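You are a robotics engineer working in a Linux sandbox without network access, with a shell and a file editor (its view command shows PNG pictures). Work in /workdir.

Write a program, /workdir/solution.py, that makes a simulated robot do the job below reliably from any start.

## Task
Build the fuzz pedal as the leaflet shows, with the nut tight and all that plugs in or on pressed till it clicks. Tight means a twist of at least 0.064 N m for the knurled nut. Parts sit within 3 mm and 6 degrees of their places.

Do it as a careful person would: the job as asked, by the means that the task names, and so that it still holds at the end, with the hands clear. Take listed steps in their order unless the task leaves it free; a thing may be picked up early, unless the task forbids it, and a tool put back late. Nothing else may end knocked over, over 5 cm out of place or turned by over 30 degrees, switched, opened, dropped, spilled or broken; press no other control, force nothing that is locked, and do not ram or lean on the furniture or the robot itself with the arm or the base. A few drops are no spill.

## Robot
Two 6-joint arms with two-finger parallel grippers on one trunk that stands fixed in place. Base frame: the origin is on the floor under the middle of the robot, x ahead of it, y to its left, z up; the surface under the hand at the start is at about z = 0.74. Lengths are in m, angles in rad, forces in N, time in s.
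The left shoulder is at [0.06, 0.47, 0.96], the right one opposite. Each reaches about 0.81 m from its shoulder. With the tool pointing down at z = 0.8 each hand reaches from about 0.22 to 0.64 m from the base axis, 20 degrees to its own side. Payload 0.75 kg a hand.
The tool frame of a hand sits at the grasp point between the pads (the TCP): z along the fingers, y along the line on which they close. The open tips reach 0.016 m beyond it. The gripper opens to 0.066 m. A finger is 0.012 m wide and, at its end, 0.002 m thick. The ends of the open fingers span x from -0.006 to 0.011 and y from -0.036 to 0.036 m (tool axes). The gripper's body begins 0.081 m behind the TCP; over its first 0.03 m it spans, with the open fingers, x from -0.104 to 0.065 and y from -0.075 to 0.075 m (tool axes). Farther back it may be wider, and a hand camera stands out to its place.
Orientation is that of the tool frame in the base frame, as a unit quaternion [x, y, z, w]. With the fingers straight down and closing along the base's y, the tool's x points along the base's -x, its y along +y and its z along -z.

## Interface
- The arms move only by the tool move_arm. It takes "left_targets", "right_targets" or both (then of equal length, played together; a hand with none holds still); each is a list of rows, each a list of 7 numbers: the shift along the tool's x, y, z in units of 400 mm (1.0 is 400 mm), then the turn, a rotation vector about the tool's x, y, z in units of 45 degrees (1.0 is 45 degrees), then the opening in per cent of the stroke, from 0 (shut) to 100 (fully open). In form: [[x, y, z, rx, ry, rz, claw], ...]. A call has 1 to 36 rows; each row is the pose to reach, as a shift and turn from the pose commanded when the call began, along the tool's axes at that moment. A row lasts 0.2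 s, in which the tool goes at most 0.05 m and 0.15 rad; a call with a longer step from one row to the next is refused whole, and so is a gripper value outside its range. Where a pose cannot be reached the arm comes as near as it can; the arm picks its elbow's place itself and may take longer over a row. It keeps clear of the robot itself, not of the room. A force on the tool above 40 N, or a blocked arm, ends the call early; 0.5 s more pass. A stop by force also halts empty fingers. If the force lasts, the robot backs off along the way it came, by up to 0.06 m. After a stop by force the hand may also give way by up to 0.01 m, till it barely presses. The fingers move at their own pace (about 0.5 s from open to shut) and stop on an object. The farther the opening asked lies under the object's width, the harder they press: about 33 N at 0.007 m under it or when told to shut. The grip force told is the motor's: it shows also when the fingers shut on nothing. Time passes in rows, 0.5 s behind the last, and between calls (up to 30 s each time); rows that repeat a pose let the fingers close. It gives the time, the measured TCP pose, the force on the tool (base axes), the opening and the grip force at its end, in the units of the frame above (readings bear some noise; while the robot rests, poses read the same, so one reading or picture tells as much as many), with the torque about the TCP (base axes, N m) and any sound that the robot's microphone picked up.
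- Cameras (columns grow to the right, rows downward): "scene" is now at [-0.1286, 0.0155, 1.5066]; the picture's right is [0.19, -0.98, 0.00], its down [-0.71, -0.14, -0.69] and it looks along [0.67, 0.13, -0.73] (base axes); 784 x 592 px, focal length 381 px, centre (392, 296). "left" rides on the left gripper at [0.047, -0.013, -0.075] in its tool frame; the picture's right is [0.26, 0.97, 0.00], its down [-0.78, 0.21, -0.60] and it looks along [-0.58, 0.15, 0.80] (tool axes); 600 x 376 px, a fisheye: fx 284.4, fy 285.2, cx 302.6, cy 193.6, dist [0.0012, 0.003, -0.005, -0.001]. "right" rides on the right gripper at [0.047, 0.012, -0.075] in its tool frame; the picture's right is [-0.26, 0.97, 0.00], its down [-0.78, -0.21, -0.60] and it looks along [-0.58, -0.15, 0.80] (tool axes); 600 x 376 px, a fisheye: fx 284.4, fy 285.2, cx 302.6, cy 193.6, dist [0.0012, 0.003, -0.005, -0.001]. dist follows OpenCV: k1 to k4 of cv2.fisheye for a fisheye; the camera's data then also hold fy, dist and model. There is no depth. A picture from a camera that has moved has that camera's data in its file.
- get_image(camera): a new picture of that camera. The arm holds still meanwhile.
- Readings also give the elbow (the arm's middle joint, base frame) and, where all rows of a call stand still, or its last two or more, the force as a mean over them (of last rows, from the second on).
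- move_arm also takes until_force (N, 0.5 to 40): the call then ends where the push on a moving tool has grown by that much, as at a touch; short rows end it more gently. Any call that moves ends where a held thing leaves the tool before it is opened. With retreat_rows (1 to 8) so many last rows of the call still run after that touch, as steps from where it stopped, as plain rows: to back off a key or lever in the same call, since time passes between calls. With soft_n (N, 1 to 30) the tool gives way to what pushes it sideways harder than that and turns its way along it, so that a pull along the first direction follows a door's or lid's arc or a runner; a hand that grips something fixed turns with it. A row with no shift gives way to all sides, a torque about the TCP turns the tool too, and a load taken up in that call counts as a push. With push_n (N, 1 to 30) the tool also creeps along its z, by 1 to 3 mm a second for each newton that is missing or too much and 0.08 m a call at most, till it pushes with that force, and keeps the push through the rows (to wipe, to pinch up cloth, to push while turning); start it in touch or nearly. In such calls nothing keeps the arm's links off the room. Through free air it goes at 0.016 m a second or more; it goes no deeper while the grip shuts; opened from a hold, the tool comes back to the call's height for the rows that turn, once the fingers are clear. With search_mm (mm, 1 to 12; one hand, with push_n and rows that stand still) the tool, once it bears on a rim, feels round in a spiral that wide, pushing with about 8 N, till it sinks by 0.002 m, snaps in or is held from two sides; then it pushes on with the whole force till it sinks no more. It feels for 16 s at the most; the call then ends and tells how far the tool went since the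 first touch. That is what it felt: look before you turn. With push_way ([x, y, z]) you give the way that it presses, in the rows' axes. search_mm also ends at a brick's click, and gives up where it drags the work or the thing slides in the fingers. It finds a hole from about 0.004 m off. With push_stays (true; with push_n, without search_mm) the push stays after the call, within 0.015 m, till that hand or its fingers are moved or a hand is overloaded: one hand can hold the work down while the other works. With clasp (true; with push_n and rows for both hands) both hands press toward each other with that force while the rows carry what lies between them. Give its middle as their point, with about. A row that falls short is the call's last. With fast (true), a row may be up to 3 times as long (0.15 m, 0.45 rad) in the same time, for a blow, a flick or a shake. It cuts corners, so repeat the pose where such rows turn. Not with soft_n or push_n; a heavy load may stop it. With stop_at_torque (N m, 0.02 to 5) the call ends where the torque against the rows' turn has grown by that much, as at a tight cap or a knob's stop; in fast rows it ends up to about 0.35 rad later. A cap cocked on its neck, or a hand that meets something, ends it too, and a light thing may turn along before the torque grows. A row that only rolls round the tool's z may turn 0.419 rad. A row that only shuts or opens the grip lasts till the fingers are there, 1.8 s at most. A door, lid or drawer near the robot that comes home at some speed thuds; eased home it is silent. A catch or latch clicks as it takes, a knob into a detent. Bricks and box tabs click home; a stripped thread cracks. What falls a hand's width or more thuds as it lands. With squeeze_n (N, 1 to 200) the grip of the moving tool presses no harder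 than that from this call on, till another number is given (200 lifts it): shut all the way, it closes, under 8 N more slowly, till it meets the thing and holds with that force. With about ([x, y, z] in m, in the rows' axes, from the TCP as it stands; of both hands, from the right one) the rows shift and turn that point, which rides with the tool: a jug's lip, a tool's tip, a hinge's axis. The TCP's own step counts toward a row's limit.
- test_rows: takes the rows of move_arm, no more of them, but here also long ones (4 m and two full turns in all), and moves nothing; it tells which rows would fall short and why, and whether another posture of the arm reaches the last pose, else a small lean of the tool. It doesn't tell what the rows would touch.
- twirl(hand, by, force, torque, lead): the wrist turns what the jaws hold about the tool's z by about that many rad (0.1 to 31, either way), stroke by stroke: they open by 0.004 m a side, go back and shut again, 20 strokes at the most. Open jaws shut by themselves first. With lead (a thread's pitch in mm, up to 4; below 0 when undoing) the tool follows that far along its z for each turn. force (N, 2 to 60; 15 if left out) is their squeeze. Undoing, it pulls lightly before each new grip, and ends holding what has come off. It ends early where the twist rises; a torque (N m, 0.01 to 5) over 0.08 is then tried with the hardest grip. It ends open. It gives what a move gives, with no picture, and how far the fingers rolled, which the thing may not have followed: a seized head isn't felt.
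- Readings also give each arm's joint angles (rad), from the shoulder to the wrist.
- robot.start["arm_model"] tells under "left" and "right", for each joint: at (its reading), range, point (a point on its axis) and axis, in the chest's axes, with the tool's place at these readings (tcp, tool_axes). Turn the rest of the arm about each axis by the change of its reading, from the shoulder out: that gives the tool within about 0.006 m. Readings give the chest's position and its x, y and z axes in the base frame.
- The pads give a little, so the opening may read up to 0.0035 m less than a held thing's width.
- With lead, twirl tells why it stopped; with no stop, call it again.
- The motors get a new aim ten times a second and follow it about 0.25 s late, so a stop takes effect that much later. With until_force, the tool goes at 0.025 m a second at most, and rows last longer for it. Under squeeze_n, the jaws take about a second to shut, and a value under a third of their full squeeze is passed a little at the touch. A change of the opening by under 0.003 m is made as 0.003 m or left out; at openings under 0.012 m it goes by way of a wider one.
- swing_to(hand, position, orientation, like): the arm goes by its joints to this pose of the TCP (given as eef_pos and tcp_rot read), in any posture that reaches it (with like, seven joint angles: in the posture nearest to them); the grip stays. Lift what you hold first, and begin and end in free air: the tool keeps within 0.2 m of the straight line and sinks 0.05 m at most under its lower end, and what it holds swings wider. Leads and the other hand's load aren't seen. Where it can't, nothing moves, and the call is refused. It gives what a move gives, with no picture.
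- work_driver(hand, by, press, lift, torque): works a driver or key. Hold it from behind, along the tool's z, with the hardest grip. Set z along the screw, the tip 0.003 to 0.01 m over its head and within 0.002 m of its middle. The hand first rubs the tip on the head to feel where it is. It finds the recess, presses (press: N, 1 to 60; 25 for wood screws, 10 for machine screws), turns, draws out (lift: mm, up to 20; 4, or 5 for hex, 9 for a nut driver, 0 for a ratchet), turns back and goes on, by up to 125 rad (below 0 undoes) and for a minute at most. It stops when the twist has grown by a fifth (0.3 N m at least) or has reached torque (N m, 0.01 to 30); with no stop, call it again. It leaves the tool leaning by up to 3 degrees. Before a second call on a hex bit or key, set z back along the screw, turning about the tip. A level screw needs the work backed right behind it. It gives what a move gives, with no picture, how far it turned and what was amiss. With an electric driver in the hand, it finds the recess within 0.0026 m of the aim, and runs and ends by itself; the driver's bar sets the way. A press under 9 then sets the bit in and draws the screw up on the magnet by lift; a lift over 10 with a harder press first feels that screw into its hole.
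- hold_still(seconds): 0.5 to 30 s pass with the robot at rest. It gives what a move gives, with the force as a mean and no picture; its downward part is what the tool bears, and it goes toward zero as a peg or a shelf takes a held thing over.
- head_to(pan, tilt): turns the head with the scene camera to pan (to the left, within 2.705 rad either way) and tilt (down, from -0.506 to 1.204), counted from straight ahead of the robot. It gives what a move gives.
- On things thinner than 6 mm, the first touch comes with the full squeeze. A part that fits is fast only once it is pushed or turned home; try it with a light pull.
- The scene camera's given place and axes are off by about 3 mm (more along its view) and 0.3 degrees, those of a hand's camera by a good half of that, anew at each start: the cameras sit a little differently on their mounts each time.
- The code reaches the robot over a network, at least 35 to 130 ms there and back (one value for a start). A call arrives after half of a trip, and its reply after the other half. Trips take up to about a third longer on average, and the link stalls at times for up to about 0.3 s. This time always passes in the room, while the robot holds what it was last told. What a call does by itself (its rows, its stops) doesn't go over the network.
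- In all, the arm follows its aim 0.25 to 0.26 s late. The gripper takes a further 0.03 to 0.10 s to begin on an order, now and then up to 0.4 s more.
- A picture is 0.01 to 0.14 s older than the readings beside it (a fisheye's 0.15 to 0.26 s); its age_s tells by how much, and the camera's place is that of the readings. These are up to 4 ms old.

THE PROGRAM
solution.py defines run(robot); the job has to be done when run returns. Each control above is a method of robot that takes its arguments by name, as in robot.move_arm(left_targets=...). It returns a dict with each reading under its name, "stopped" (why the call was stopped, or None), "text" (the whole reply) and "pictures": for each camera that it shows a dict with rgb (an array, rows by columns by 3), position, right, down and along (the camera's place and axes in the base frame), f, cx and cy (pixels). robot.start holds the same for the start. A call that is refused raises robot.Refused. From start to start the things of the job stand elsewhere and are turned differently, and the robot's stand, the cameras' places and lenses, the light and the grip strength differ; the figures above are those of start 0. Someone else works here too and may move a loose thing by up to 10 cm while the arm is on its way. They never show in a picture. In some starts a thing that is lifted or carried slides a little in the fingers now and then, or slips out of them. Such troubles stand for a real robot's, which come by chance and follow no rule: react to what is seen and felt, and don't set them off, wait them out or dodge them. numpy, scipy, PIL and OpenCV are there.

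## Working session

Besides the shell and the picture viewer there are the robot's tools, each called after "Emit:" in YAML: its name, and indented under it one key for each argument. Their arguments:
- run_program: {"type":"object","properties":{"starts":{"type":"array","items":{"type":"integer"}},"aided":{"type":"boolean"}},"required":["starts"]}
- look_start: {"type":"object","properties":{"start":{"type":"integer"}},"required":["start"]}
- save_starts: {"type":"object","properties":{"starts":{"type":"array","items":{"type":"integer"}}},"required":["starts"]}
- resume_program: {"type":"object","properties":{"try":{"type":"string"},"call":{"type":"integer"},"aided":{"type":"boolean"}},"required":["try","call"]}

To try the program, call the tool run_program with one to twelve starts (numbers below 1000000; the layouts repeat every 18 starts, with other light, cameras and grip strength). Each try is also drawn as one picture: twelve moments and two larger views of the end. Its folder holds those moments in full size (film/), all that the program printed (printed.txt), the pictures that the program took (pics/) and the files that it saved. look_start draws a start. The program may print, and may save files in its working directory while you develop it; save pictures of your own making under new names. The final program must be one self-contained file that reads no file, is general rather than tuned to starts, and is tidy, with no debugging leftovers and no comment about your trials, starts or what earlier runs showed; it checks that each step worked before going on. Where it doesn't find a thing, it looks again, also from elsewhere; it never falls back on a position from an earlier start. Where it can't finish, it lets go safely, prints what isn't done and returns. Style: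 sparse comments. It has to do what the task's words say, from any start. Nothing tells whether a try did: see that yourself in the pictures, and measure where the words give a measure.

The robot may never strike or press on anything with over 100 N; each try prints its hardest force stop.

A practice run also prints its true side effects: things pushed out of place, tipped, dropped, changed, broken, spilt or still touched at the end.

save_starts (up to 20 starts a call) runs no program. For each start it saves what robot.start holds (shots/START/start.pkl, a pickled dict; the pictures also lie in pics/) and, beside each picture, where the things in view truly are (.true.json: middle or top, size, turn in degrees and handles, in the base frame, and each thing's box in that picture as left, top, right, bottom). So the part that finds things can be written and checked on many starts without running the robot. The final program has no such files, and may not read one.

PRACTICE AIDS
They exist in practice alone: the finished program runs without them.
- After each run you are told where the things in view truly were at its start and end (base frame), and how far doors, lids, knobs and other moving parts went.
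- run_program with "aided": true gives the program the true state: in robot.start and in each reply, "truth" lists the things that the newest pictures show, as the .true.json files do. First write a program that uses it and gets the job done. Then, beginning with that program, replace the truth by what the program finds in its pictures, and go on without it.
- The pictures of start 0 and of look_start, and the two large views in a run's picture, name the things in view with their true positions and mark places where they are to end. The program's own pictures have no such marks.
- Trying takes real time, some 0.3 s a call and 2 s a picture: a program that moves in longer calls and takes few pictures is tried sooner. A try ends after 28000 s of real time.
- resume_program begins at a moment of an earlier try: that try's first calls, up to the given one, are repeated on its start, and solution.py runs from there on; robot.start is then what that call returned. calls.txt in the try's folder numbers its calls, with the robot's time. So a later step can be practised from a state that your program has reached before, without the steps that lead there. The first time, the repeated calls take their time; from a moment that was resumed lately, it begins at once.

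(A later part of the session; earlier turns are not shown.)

```bash
cd /workdir; wc -l src/*; cat src/a_geom.py src/b_model.py src/c_parts.py
```

```text
    96 src/a_geom.py
   170 src/b_model.py
   179 src/c_parts.py
   198 src/d_vision.py
    97 src/e_fit.py
   250 src/f_arm.py
   397 src/g_find.py
   110 src/h_plan.py
   288 src/i_moves.py
   636 src/j_job.py
  2421 total
"""Builds the fuzz pedal with two arms, steering by models of the parts fitted to the camera pictures."""
import copy
import itertools
import re
from contextlib import contextmanager, suppress
from functools import cache, cached_property
from math import atan2, cos, hypot, pi, sin

import cv2
import numpy as np
from scipy import ndimage
from scipy.spatial import ConvexHull
from scipy.spatial.transform import Rotation

MM = 1e-3
DEG = pi / 180
TABLE = 0.74
UP = np.array([0.0, 0.0, 1.0])
HANDS = ("left", "right")


# ---------------------------------------------------------------- geometry

def unit(v):
    v = np.asarray(v, float)
    return v / (np.linalg.norm(v, axis=-1, keepdims=True) + 1e-12)


def rot(v):
    return cv2.Rodrigues(np.array(v, float))[0]


def rotvec(R):
    return Rotation.from_matrix(R).as_rotvec()


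def rot_x(a):
    return np.array([[1, 0, 0], [0, cos(a), -sin(a)], [0, sin(a), cos(a)]])


def rot_y(a):
    return np.array([[cos(a), 0, sin(a)], [0, 1, 0], [-sin(a), 0, cos(a)]])


def rot_z(a):
    return np.array([[cos(a), -sin(a), 0], [sin(a), cos(a), 0], [0, 0, 1]])


def pose(p=(0, 0, 0), R=np.eye(3)):
    T = np.eye(4)
    T[:3, :3], T[:3, 3] = R, p
    return T


def inv(T):
    return pose(-T[:3, :3].T @ T[:3, 3], T[:3, :3].T)


def apply(T, points):
    return np.asarray(points) @ T[:3, :3].T + T[:3, 3]


def nudge(T, d):
    """T shifted by d[:3] and turned by d[3:] about its own origin, in the parent's axes."""
    return pose(T[:3, 3] + d[:3], rot(d[3:]) @ T[:3, :3])


def offset(T, ref):
    """The nudge that takes ref to T."""
    return np.r_[T[:3, 3] - ref[:3, 3], rotvec(T[:3, :3] @ ref[:3, :3].T)]


def raised(T, dz):
    return nudge(T, np.array([0, 0, dz, 0, 0, 0]))


def heading(v):
    return np.arctan2(v[1], v[0])


def wrap(a):
    return (a + pi) % (2 * pi) - pi


def ramp(x, low, high):
    return np.clip((x - low) / (high - low), 0, 1)


def angle_between(a, b):
    return np.arccos(np.clip(unit(a) @ unit(b), -1, 1))


def uprighting(v):
    """The least turn that makes v point up."""
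    return rot(unit(np.cross(v, UP)) * angle_between(v, UP))


# ---------------------------------------------------------------- solid models (mm)

PALETTE = {
    "table": (130, 130, 130), "finger": (28, 26, 24), "black": (38, 38, 40), "white": (200, 197, 188),
    "steel": (140, 138, 136), "plate": (120, 118, 116), "hole": (60, 60, 60), "red": (160, 42, 36),
    "yellow": (180, 140, 35), "blue": (47, 73, 155), "purple": (95, 55, 135), "green": (35, 140, 60),
    "board": (45, 100, 58), "gold": (165, 125, 55), "brass": (160, 115, 35), "orange": (205, 100, 40),
    "teal": (32, 85, 122), "cream": (175, 165, 140), "wood": (165, 125, 80), "gap": (110, 110, 110)}
COLOURS = list(PALETTE)


class Prism:
    """A convex solid between two polygons; trust weighs its outline in fits."""

    def __init__(self, low, high, colour, trust=1.0, creases=False, rounding=0.0):
        n = len(low)
        self.colour, self.trust, self.creases, self.rounding = colour, trust, creases, rounding * MM
        self.points = np.vstack([low, high]) * MM
        faces = [[i, (i + 1) % n, (i + 1) % n + n, i + n] for i in range(n)] + [range(n), range(n, 2 * n)]
        self.centre = self.points.mean(0)
        self.radius = np.linalg.norm(self.points - self.centre, axis=1).max()
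        planes = []
        for face in faces:
            ring = self.points[list(face)]
            middle = ring.mean(0)
            normal = unit(np.cross(ring - middle, np.roll(ring, -1, 0) - middle).sum(0) / MM ** 2)
            normal *= np.sign(normal @ (middle - self.centre))
            planes.append([*normal, normal @ middle])
        self.planes = np.array(planes)
        self.edges = np.array([e for i in range(n) for e in (
            (i, (i + 1) % n, i, n), (i + n, (i + 1) % n + n, i, n + 1), (i, i + n, i, (i - 1) % n))])

    def moved(self, T):
        low, high = np.split(apply(T, self.points) / MM, 2)
        return Prism(low, high, self.colour, self.trust, self.creases, self.rounding / MM)


def box(x, y, z0, z1, wx, wy, colour, **kw):
    ring = np.array([[-1, -1], [1, -1], [1, 1], [-1, 1]]) * [wx / 2, wy / 2] + [x, y]
    return Prism(np.c_[ring, [z0] * 4], np.c_[ring, [z1] * 4], colour, **kw)


def disc(x, y, z0, z1, width, colour, top=None, sides=20, turn=np.eye(3), **kw):
    a = np.arange(sides) * 2 * pi / sides
    ring = np.c_[np.cos(a), np.sin(a)] / (1 + np.cos(pi / sides))
    return Prism(np.c_[ring * width + [x, y], [z0] * sides] @ turn.T,
                 np.c_[ring * (top or width) + [x, y], [z1] * sides] @ turn.T, colour, **kw)


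def frame(x, y, z0, z1, wx, wy, wall, rim, colour):
    """Four walls that narrow on the inside from wall to rim."""
    def side(k, width, z):
        a, b = (wy / 2, wx / 2) if k % 2 else (wx / 2, wy / 2)
        return np.array([[a, -b, z], [a, b, z], [a - width, b - width, z], [a - width, width - b, z]]) @ rot_z(k * pi / 2).T + [x, y, 0]

    return [Prism(side(k, wall, z0), side(k, rim, z1), colour) for k in range(4)]


class Model:
    """A set of prisms, packed for ray casting and for sampling its edges."""

    def __init__(self, prisms):
        self.prisms = prisms
        first = np.cumsum([0] + [len(p.points) for p in prisms])
        self.points = np.vstack([p.points for p in prisms])
        self.edges = np.vstack([p.edges[:, :2] + k for p, k in zip(prisms, first)])
        self.normals = np.vstack([p.planes[p.edges[:, 2:], :3] for p in prisms])
        self.owner = np.concatenate([[i] * len(p.edges) for i, p in enumerate(prisms)])
        most = max(len(p.planes) for p in prisms)
        self.planes = np.array([np.resize(p.planes, (most, 4)) for p in prisms])
        self.centres = np.array([p.centre for p in prisms])
        self.radii = np.array([p.radius for p in prisms])
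        self.colours = np.array([COLOURS.index(p.colour) for p in prisms])
        self.trust = np.array([p.trust for p in prisms])
        self.creases = np.array([p.creases for p in prisms])
        self.rounding = np.array([p.rounding for p in prisms])
        self.low, self.high = self.points.min(0), self.points.max(0)
        self.centre = (self.low + self.high) / 2
        self.radius = np.linalg.norm(self.points - self.centre, axis=1).max()

    @cached_property
    def lattice(self):
        """Points that fill the model's bounding box."""
        axes = [np.linspace(a, b, int((b - a) / 0.012) + 2) for a, b in zip(self.low, self.high)]
        return np.stack(np.meshgrid(*axes), -1).reshape(-1, 3)

    @cached_property
    def aspects(self):
        """For directions all round, the points that show from there on an even grid, and their colours (-1: none)."""
        k = np.arange(120) + 0.5
        ways = unit(np.c_[np.cos(2.4 * k), np.sin(2.4 * k), np.tan(np.arcsin(k / 60 - 1))])
        steps = np.linspace(-1, 1, 34 if self.radius > 0.04 else 20) * self.radius
        seen = []
        for way in ways:
            eye, across = self.centre + way, np.linalg.svd(way[None])[2][1:]
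            rays = unit(grid(steps, steps) @ across - way)
            depth, prism = self.cast(eye, rays)
            seen.append(np.c_[eye + rays * np.minimum(depth, 2)[:, None], self.colours[prism]][prism >= 0])
        most = max(len(points) for points in seen)
        seen = np.array([np.r_[points, np.full((most - len(points), 4), -1)] for points in seen])
        return ways, seen[..., :3], seen[..., 3].astype(int)

    def cast(self, origin, rays):
        """Depth and prism index (-1: none) of each ray's first hit."""
        depth, index = np.full(len(rays), np.inf), np.full(len(rays), -1)
        to = self.centres - origin
        ray, k = np.nonzero((to ** 2).sum(1) - np.maximum(rays @ to.T, 0) ** 2 < self.radii ** 2)
        if len(ray):
            gap = (self.planes[..., 3] - self.planes[..., :3] @ origin)[k]
            slope = np.einsum("nkj,nj->nk", self.planes[k, :, :3], rays[ray])
            t = gap / np.where(slope == 0, 1e-12, slope)
            enter, leave = np.where(slope < 0, t, 0).max(1), np.where(slope >= 0, t, np.inf).min(1)
            hit = np.nonzero(enter < leave)[0]
            hit = hit[np.argsort(-enter[hit])]
            depth[ray[hit]], index[ray[hit]] = enter[hit], k[hit]
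        return depth, index

    def distance(self, points):
        """How far each point lies outside the model; never more than it truly does."""
        return (np.einsum("kfj,nj->nkf", self.planes[..., :3], points) - self.planes[..., 3]).max(2).min(1)


class Placed:
    def shift(self, step):
        self.T = nudge(self.T, step)


class Body(Placed):
    """A model at a pose; it is perched if it lies or leans on other things."""

    perched = False

    def __init__(self, name, model, T):
        self.name, self.model, self.T, self.traced = name, model, T, None

    @property
    def centre(self):
        return apply(self.T, self.model.centre)

    def at(self, T):
        return Body(self.name, self.model, T)

    @property
    def points(self):
        return apply(self.T, self.model.points)

    def gap_to(self, points):
        """How far points lie beside what it covers of the table."""
        if self.traced is not self.T:
            self.traced, self.sides = self.T, ConvexHull(self.points[:, :2]).equations
        return (points[..., :2] @ self.sides[:, :2].T + self.sides[:, 2]).max(-1)

    def distance(self, points):
        return self.model.distance(apply(inv(self.T), points))


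def cast(bodies, origin, rays):
    """Depth, body index and prism index of each ray's first hit."""
    depth, which, prism = np.full(len(rays), np.inf), np.full(len(rays), -1), np.full(len(rays), -1)
    for i, body in enumerate(bodies):
        to = body.centre - origin
        near = np.nonzero(to @ to - np.maximum(rays @ to, 0) ** 2 < body.model.radius ** 2)[0]
        if len(near):
            d, k = body.model.cast(apply(inv(body.T), origin), rays[near] @ body.T[:3, :3])
            nearer = d < depth[near]
            near = near[nearer]
            depth[near], which[near], prism[near] = d[nearer], i, k[nearer]
    return depth, which, prism



# ---------------------------------------------------------------- the kit (mm; +y is the pedal's knob end)

SOLID = dict(creases=True, rounding=0.4)
BOARD_Y, BOARD_Z, COVER_Z = 15.5, 14.0, 5.0
SOCKETS = {"red pot": (-13.5, 38.5, 20.8, 20.8), "yellow pot": (13.5, 38.5, 20.8, 20.8),
           "blue pot": (0, 14.5, 20.8, 20.8), "white jack": (-14.5, -9.5, 22.8, 19.8),
           "black jack": (14.5, -9.5, 22.8, 19.8), "switch": (0, -37.5, 21.8, 21.8),
           "transistor 1": (-18.5, -37.5, 14.8, 14.8), "transistor 2": (18.5, -37.5, 14.8, 14.8)}
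COVER_HOLES = [(-13.5, 54, 8), (13.5, 54, 8), (0, 30, 8), (0, -22, 12.5)]
UPRIGHT, UPSIDE_DOWN = np.eye(3), rot_x(pi)


class Hold:
    """Where fingers may pinch a part: along one of its axes or any way round (None), tips by depths under centre.

    play is by how many degrees the part may sit askew between them.
    """

    def __init__(self, centre, axis, width, depths, merit=0.0, play=1.0):
        self.centre, self.axis, self.width = np.array(centre) * MM, axis, width * MM
        self.depths, self.merit, self.play = np.array(depths) * MM, merit, play


class Part:
    """A kind of part: its model, its holds, its place on the base, and the ways it can lie on the table.

    area is that of its key colour in mm2; turns counts its equivalent turns about its axis (0: round);
    it is let go drop mm over its place, and meets what takes it entry mm over that.
    """

    def __init__(self, prisms, key, area, holds, place=(0, 0, 0), entry=0.0, yaw=0.0, turns=1, rests=(UPRIGHT,),
                 drop=0.0, clicks=True):
        self.model, self.key, self.area, self.holds, self.turns, self.rests = Model(prisms), key, area, holds, turns, rests
        self.place, self.entry, self.drop, self.clicks = pose(np.array(place) * MM, rot_z(yaw)), entry * MM, drop * MM, clicks


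def base_prisms():
    posts = [(s * 20, y) for s in (-1, 1) for y in (61.1, 30, -30.2)] + [(0, 6), (0, -22)]
    return ([box(0, 0, 0, 4.7, 60, 146, "plate", trust=0), box(0, 0, 4.7, COVER_Z, 60, 146, "steel", trust=0.4),
             box(0, 0, COVER_Z, 8, 53.8, 140.2, "plate", trust=0.3)] +
            frame(0, -54.8, 8, 12.4, 52.6, 30.5, 1.8, 1.5, "black") +
            [disc(y, -x, 8, BOARD_Z, 7.2, "brass", sides=6, turn=rot_z(pi / 2)) for x, y in posts] +
            [disc(s * 20, 30, BOARD_Z, 19.6, 3.9, "brass", top=3.4, sides=8) for s in (-1, 1)] +
            [box(25.1, -54.8 + s * 6.4, 8, 20, 0.8, 5.8, "brass", trust=0.5) for s in (-1, 1)])


def board_prisms():
    colours = {"switch": "purple", "transistor": "gold"}
    prisms = [box(0, 0, 0, 2, 52, 105, "board")]
    for name, (x, y, wx, wy) in SOCKETS.items():
        prisms += frame(x, y, 2, 5.8, wx, wy, 2.25, 1.5, colours.get(name.split()[0], name.split()[0]))
    return prisms + [disc(s * 20, 14.5, 2, 2.05, 4.8, "hole", sides=10, trust=0.5) for s in (-1, 1)]


def cover_prisms():
    return [box(0, 0, 0, 30, 60, 146, "orange", **SOLID)] + [disc(x, y, 30, 30.05, w, "hole") for x, y, w in COVER_HOLES]


def make_kit():
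    def socket(name, z=BOARD_Z + 2):
        return SOCKETS[name][0], SOCKETS[name][1] + BOARD_Y, z

    def ring(z0, z1, width, colour, **kw):
        return [disc(0, 0, z0, z1, width, colour, **kw)] + [disc(0, 0, z, z + 0.02, 12.5, "gap") for z in (z1, z0 - 0.02)]

    def square(z, width, depths, **kw):
        return [Hold((0, 0, z), axis, width, depths, **kw) for axis in (0, 1)]

    def lengthwise(length, depth):
        return [Hold((0, 0, length / 2), 2, length, [depth, depth - 2.5], -1)]

    on_side, on_face = rot_y(pi / 2), (rot_x(pi / 2), rot_x(-pi / 2))
    kit = {
        "base": Part(base_prisms(), "brass", 40,
                     [Hold((0, -3, 3.5), 0, 60, [2.5]), Hold((0, -8, 11), 1, 35.8, [2], -0.3)]),
        "battery": Part([box(-4.85, 0, 0, 17, 35.3, 26, "teal", **SOLID), box(17.65, 0, 0, 17, 9.7, 26, "cream", **SOLID),
                         box(17.5, 0, -0.05, 0.1, 9.6, 25.6, "teal", trust=0)] +
                        [box(24, s * 6.4, 5.5, 11.5, 3, 6, "steel", trust=0) for s in (-1, 1)], "teal", 900,
                        [Hold((0, 0, 11), 1, 26, [5.5, 3]), Hold((1.5, 0, 8.5), 0, 48, [3], -1)],
                        (-1.5, -54.8, 8), 4.4, rests=(UPRIGHT, *on_face, UPSIDE_DOWN)),
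        "board": Part(board_prisms(), "board", 3000,
                      [Hold((0, y, 1), 0, 52, [3.5], -abs(y) / 30) for y in (0, 14, -9)] + [Hold((0, -7, 3), 0, 52, [2], -1.5)],
                      (0, BOARD_Y, BOARD_Z), 6),
        "switch": Part([box(0, 0, 0, 15, 17, 17, "purple", **SOLID), disc(0, 0, 15, 28.5, 11.6, "steel", trust=0.3),
                        disc(0, 0, 28.5, 34.5, 7, "steel", trust=0, sides=8), disc(0, 0, 34.5, 41, 9.4, "steel", trust=0.3)],
                       "purple", 380, square(8.5, 17, [5.5, 3.5, 1.5]) + lengthwise(41, 4), socket("switch"), 3.8, turns=4,
                       rests=(rot_y(98 * DEG), UPRIGHT)),
        "cover": Part(cover_prisms(), "orange", 9000,
                      [Hold((0, y, 22), 0, 60, [8], -abs(y) / 40) for y in (0, -20, 20)] + [Hold((0, 0, 15), 0, 60, [5], -0.6)],
                      (0, 0, COVER_Z), 26, clicks=False),
        "washer": Part(ring(0, 1.6, 22, "white"), "white", 240,
                       [Hold((0, 0, 0.8), None, 22, [depth], merit) for depth, merit in ((4, 0), (0.3, -3))],
                       socket("switch", COVER_Z + 30), 18, turns=0, drop=4.5, clicks=False),
        "nut": Part(ring(0, 8, 20.6, "black"), "black", 280, [Hold((0, 0, 4.5), None, 20.6, [3])],
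                    socket("switch", COVER_Z + 33), 9.5, turns=0, rests=(UPRIGHT, on_side), drop=9.5, clicks=False),
        "cap": Part([disc(0, 0, 0, 10.6, 21, "green"), disc(0, 0, 10.6, 12.1, 21, "green", top=18.8, creases=True)],
                    "green", 380, [Hold((0, 0, 7), None, 21, [4])], socket("switch", 51), 6, turns=0, rests=(UPRIGHT, on_side))}
    for name in ("transistor 1", "transistor 2"):
        kit[name] = Part([box(0, 0, 0, 5.6, 10, 10, "gold", **SOLID), disc(0, 0, 5.6, 14, 8.8, "brass", sides=16, rounding=0.6)],
                         "gold", 150, square(5.5, 10, [4, 3]) + square(9.2, 8.8, [2], merit=-1.5, play=6) + lengthwise(14, 3),
                         socket(name), 3.8, turns=4, rests=(rot_y(93 * DEG), UPRIGHT, UPSIDE_DOWN))
    for colour, yaw in (("white", pi), ("black", 0)):
        kit[f"{colour} jack"] = Part(
            [box(0, 0, 0, 15, 18, 15, colour, **SOLID), disc(-7.5, 0, 9, 12.2, 7.6, "steel", turn=on_side, sides=10, trust=0.3),
             disc(-7.5, 0, 12.2, 12.25, 7, "hole", turn=on_side, sides=10, trust=0.3)],
            colour, 320, [Hold((0, 0, 8), 1, 15, [5, 3, 1]), Hold((1.6, 0, 8), 0, 21.2, [5], -1)], socket(f"{colour} jack"), 3.8, yaw,
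            rests=(UPRIGHT, rot_y(-pi / 2)))
    for colour in ("blue", "yellow", "red"):
        kit[f"{colour} pot"] = Part(
            [box(0, 0, 0, 14, 16, 16, colour, **SOLID), disc(0, 0, 14, 20, 7.2, "steel", sides=12, trust=0.3),
             disc(0, 0, 20, 34, 6.2, "steel", sides=12, trust=0.3)],
            colour, 340, square(8, 16, [5, 3, 1]) + lengthwise(34, 5), socket(f"{colour} pot"), 3.8, turns=4,
            rests=(on_side, UPRIGHT))
        kit[f"{colour} knob"] = Part(
            [disc(0, 0, 0, 15.2, 18.6, colour, top=16.9), disc(0, 0, 15.2, 16, 16.9, colour, top=15.4)],
            colour, 340, [Hold((0, 0, 9), None, 18.2, [7, 5, 3])], socket(f"{colour} pot", 37), 13, rests=(UPRIGHT, rot_y(93 * DEG)))
    return kit


KIT = make_kit()
STANDS = {"washer": Model([box(0, 0, -13, -10, 36, 36, "wood", trust=0.5), box(0, 0, -10, 0, 8, 28, "wood", creases=True)]),
          "board": Model([box(0, 0, -13, -10, 66, 119, "wood", trust=0.3), box(0, 0, -10, 0, 36, 111, "gap", trust=0)])}
ON_STAND = {name: Part(KIT[name].model.prisms + stand.prisms, KIT[name].key, KIT[name].area, [], turns=KIT[name].turns or 2)
            for name, stand in STANDS.items()}


def grid(*axes):
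    return np.stack(np.meshgrid(*axes), -1).reshape(-1, len(axes))


class Mark:
    """What tells apart poses that share an outline: points of the part, and how they stand out in View.look.

    The poses are count turns about its axis, also turned over if a height is given; the points may lie depth inside it.
    """

    def __init__(self, points, measure, count, height=None, depth=1.5):
        self.points, self.measure, self.depth = np.array(points) * MM, measure, depth * MM
        sides = [pose()] + ([pose([0, 0, height * MM], UPSIDE_DOWN)] if height else [])
        self.poses = [side @ pose(R=rot_z(2 * pi * k / count)) for side in sides for k in range(count)]


def pale(look):
    return -np.hypot(look[:, 0], look[:, 1])


def contrast_over(least):
    return lambda look: np.abs(np.diff(look[:, 2])) - least


MARKS = {"knob": Mark(grid([0], np.linspace(2.5, 6.5, 9), [16]), pale, 120),
         "jack": Mark(grid([12], np.linspace(-5, 5, 15), [11]), contrast_over(0.055), 2),
         "washer": Mark(np.vstack([grid([-4, 4], np.linspace(-13, 13, 14), [-2, -5, -8]), grid([-3, 0, 3], [-14, 14], [-2, -5, -8])]),
                        lambda look: -look[:, 2], 4)}
ALIKE = {"jack": (0, 90, 180, 270), "nut": (0, 180), "washer": (0, 180)}
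SPOKES = [rot_z(k * pi / 4)[:, 0] * r for k in range(8) for r in (1, 7)]
UNDERSIDES = {"knob": Mark(SPOKES, contrast_over(0.25), 1, 16), "cap": Mark(SPOKES, contrast_over(0.25), 1, 12.1),
              "cover": Mark([[x, y, 29] + 0.25 * spoke for x, y, _ in COVER_HOLES for spoke in SPOKES], pale, 2, 30, 60)}


def finger_model(s):
    def section(x0, x1, y0, y1, z):
        return np.array([[x0, s * y0, z], [x1, s * y0, z], [x1, s * y1, z], [x0, s * y1, z]])

    a = np.arange(12) * pi / 6
    knuckle = np.c_[19.5 + 10 * np.cos(a), 0 * a, -53 + 10 * np.sin(a)]
    return Model([Prism(section(-1.7, 8.2, -0.1, 1.45, 16.6), section(-23, 20.2, 5.8, 28, -43.5), "finger"),
                  Prism(knuckle + [0, s * 6, 0], knuckle + [0, s * 25, 0], "finger", trust=0),
                  box(3, s * 17, -90, -43, 46, 22, "finger", trust=0)])


FINGERS = {s: finger_model(s) for s in (-1, 1)}
FINGERTIP = np.array([3.25, 0, 16.6]) * MM


def fingers(gap):
    return [Body(f"finger {s}", model, pose([0, s * gap / 2, 0])) for s, model in FINGERS.items()]
```

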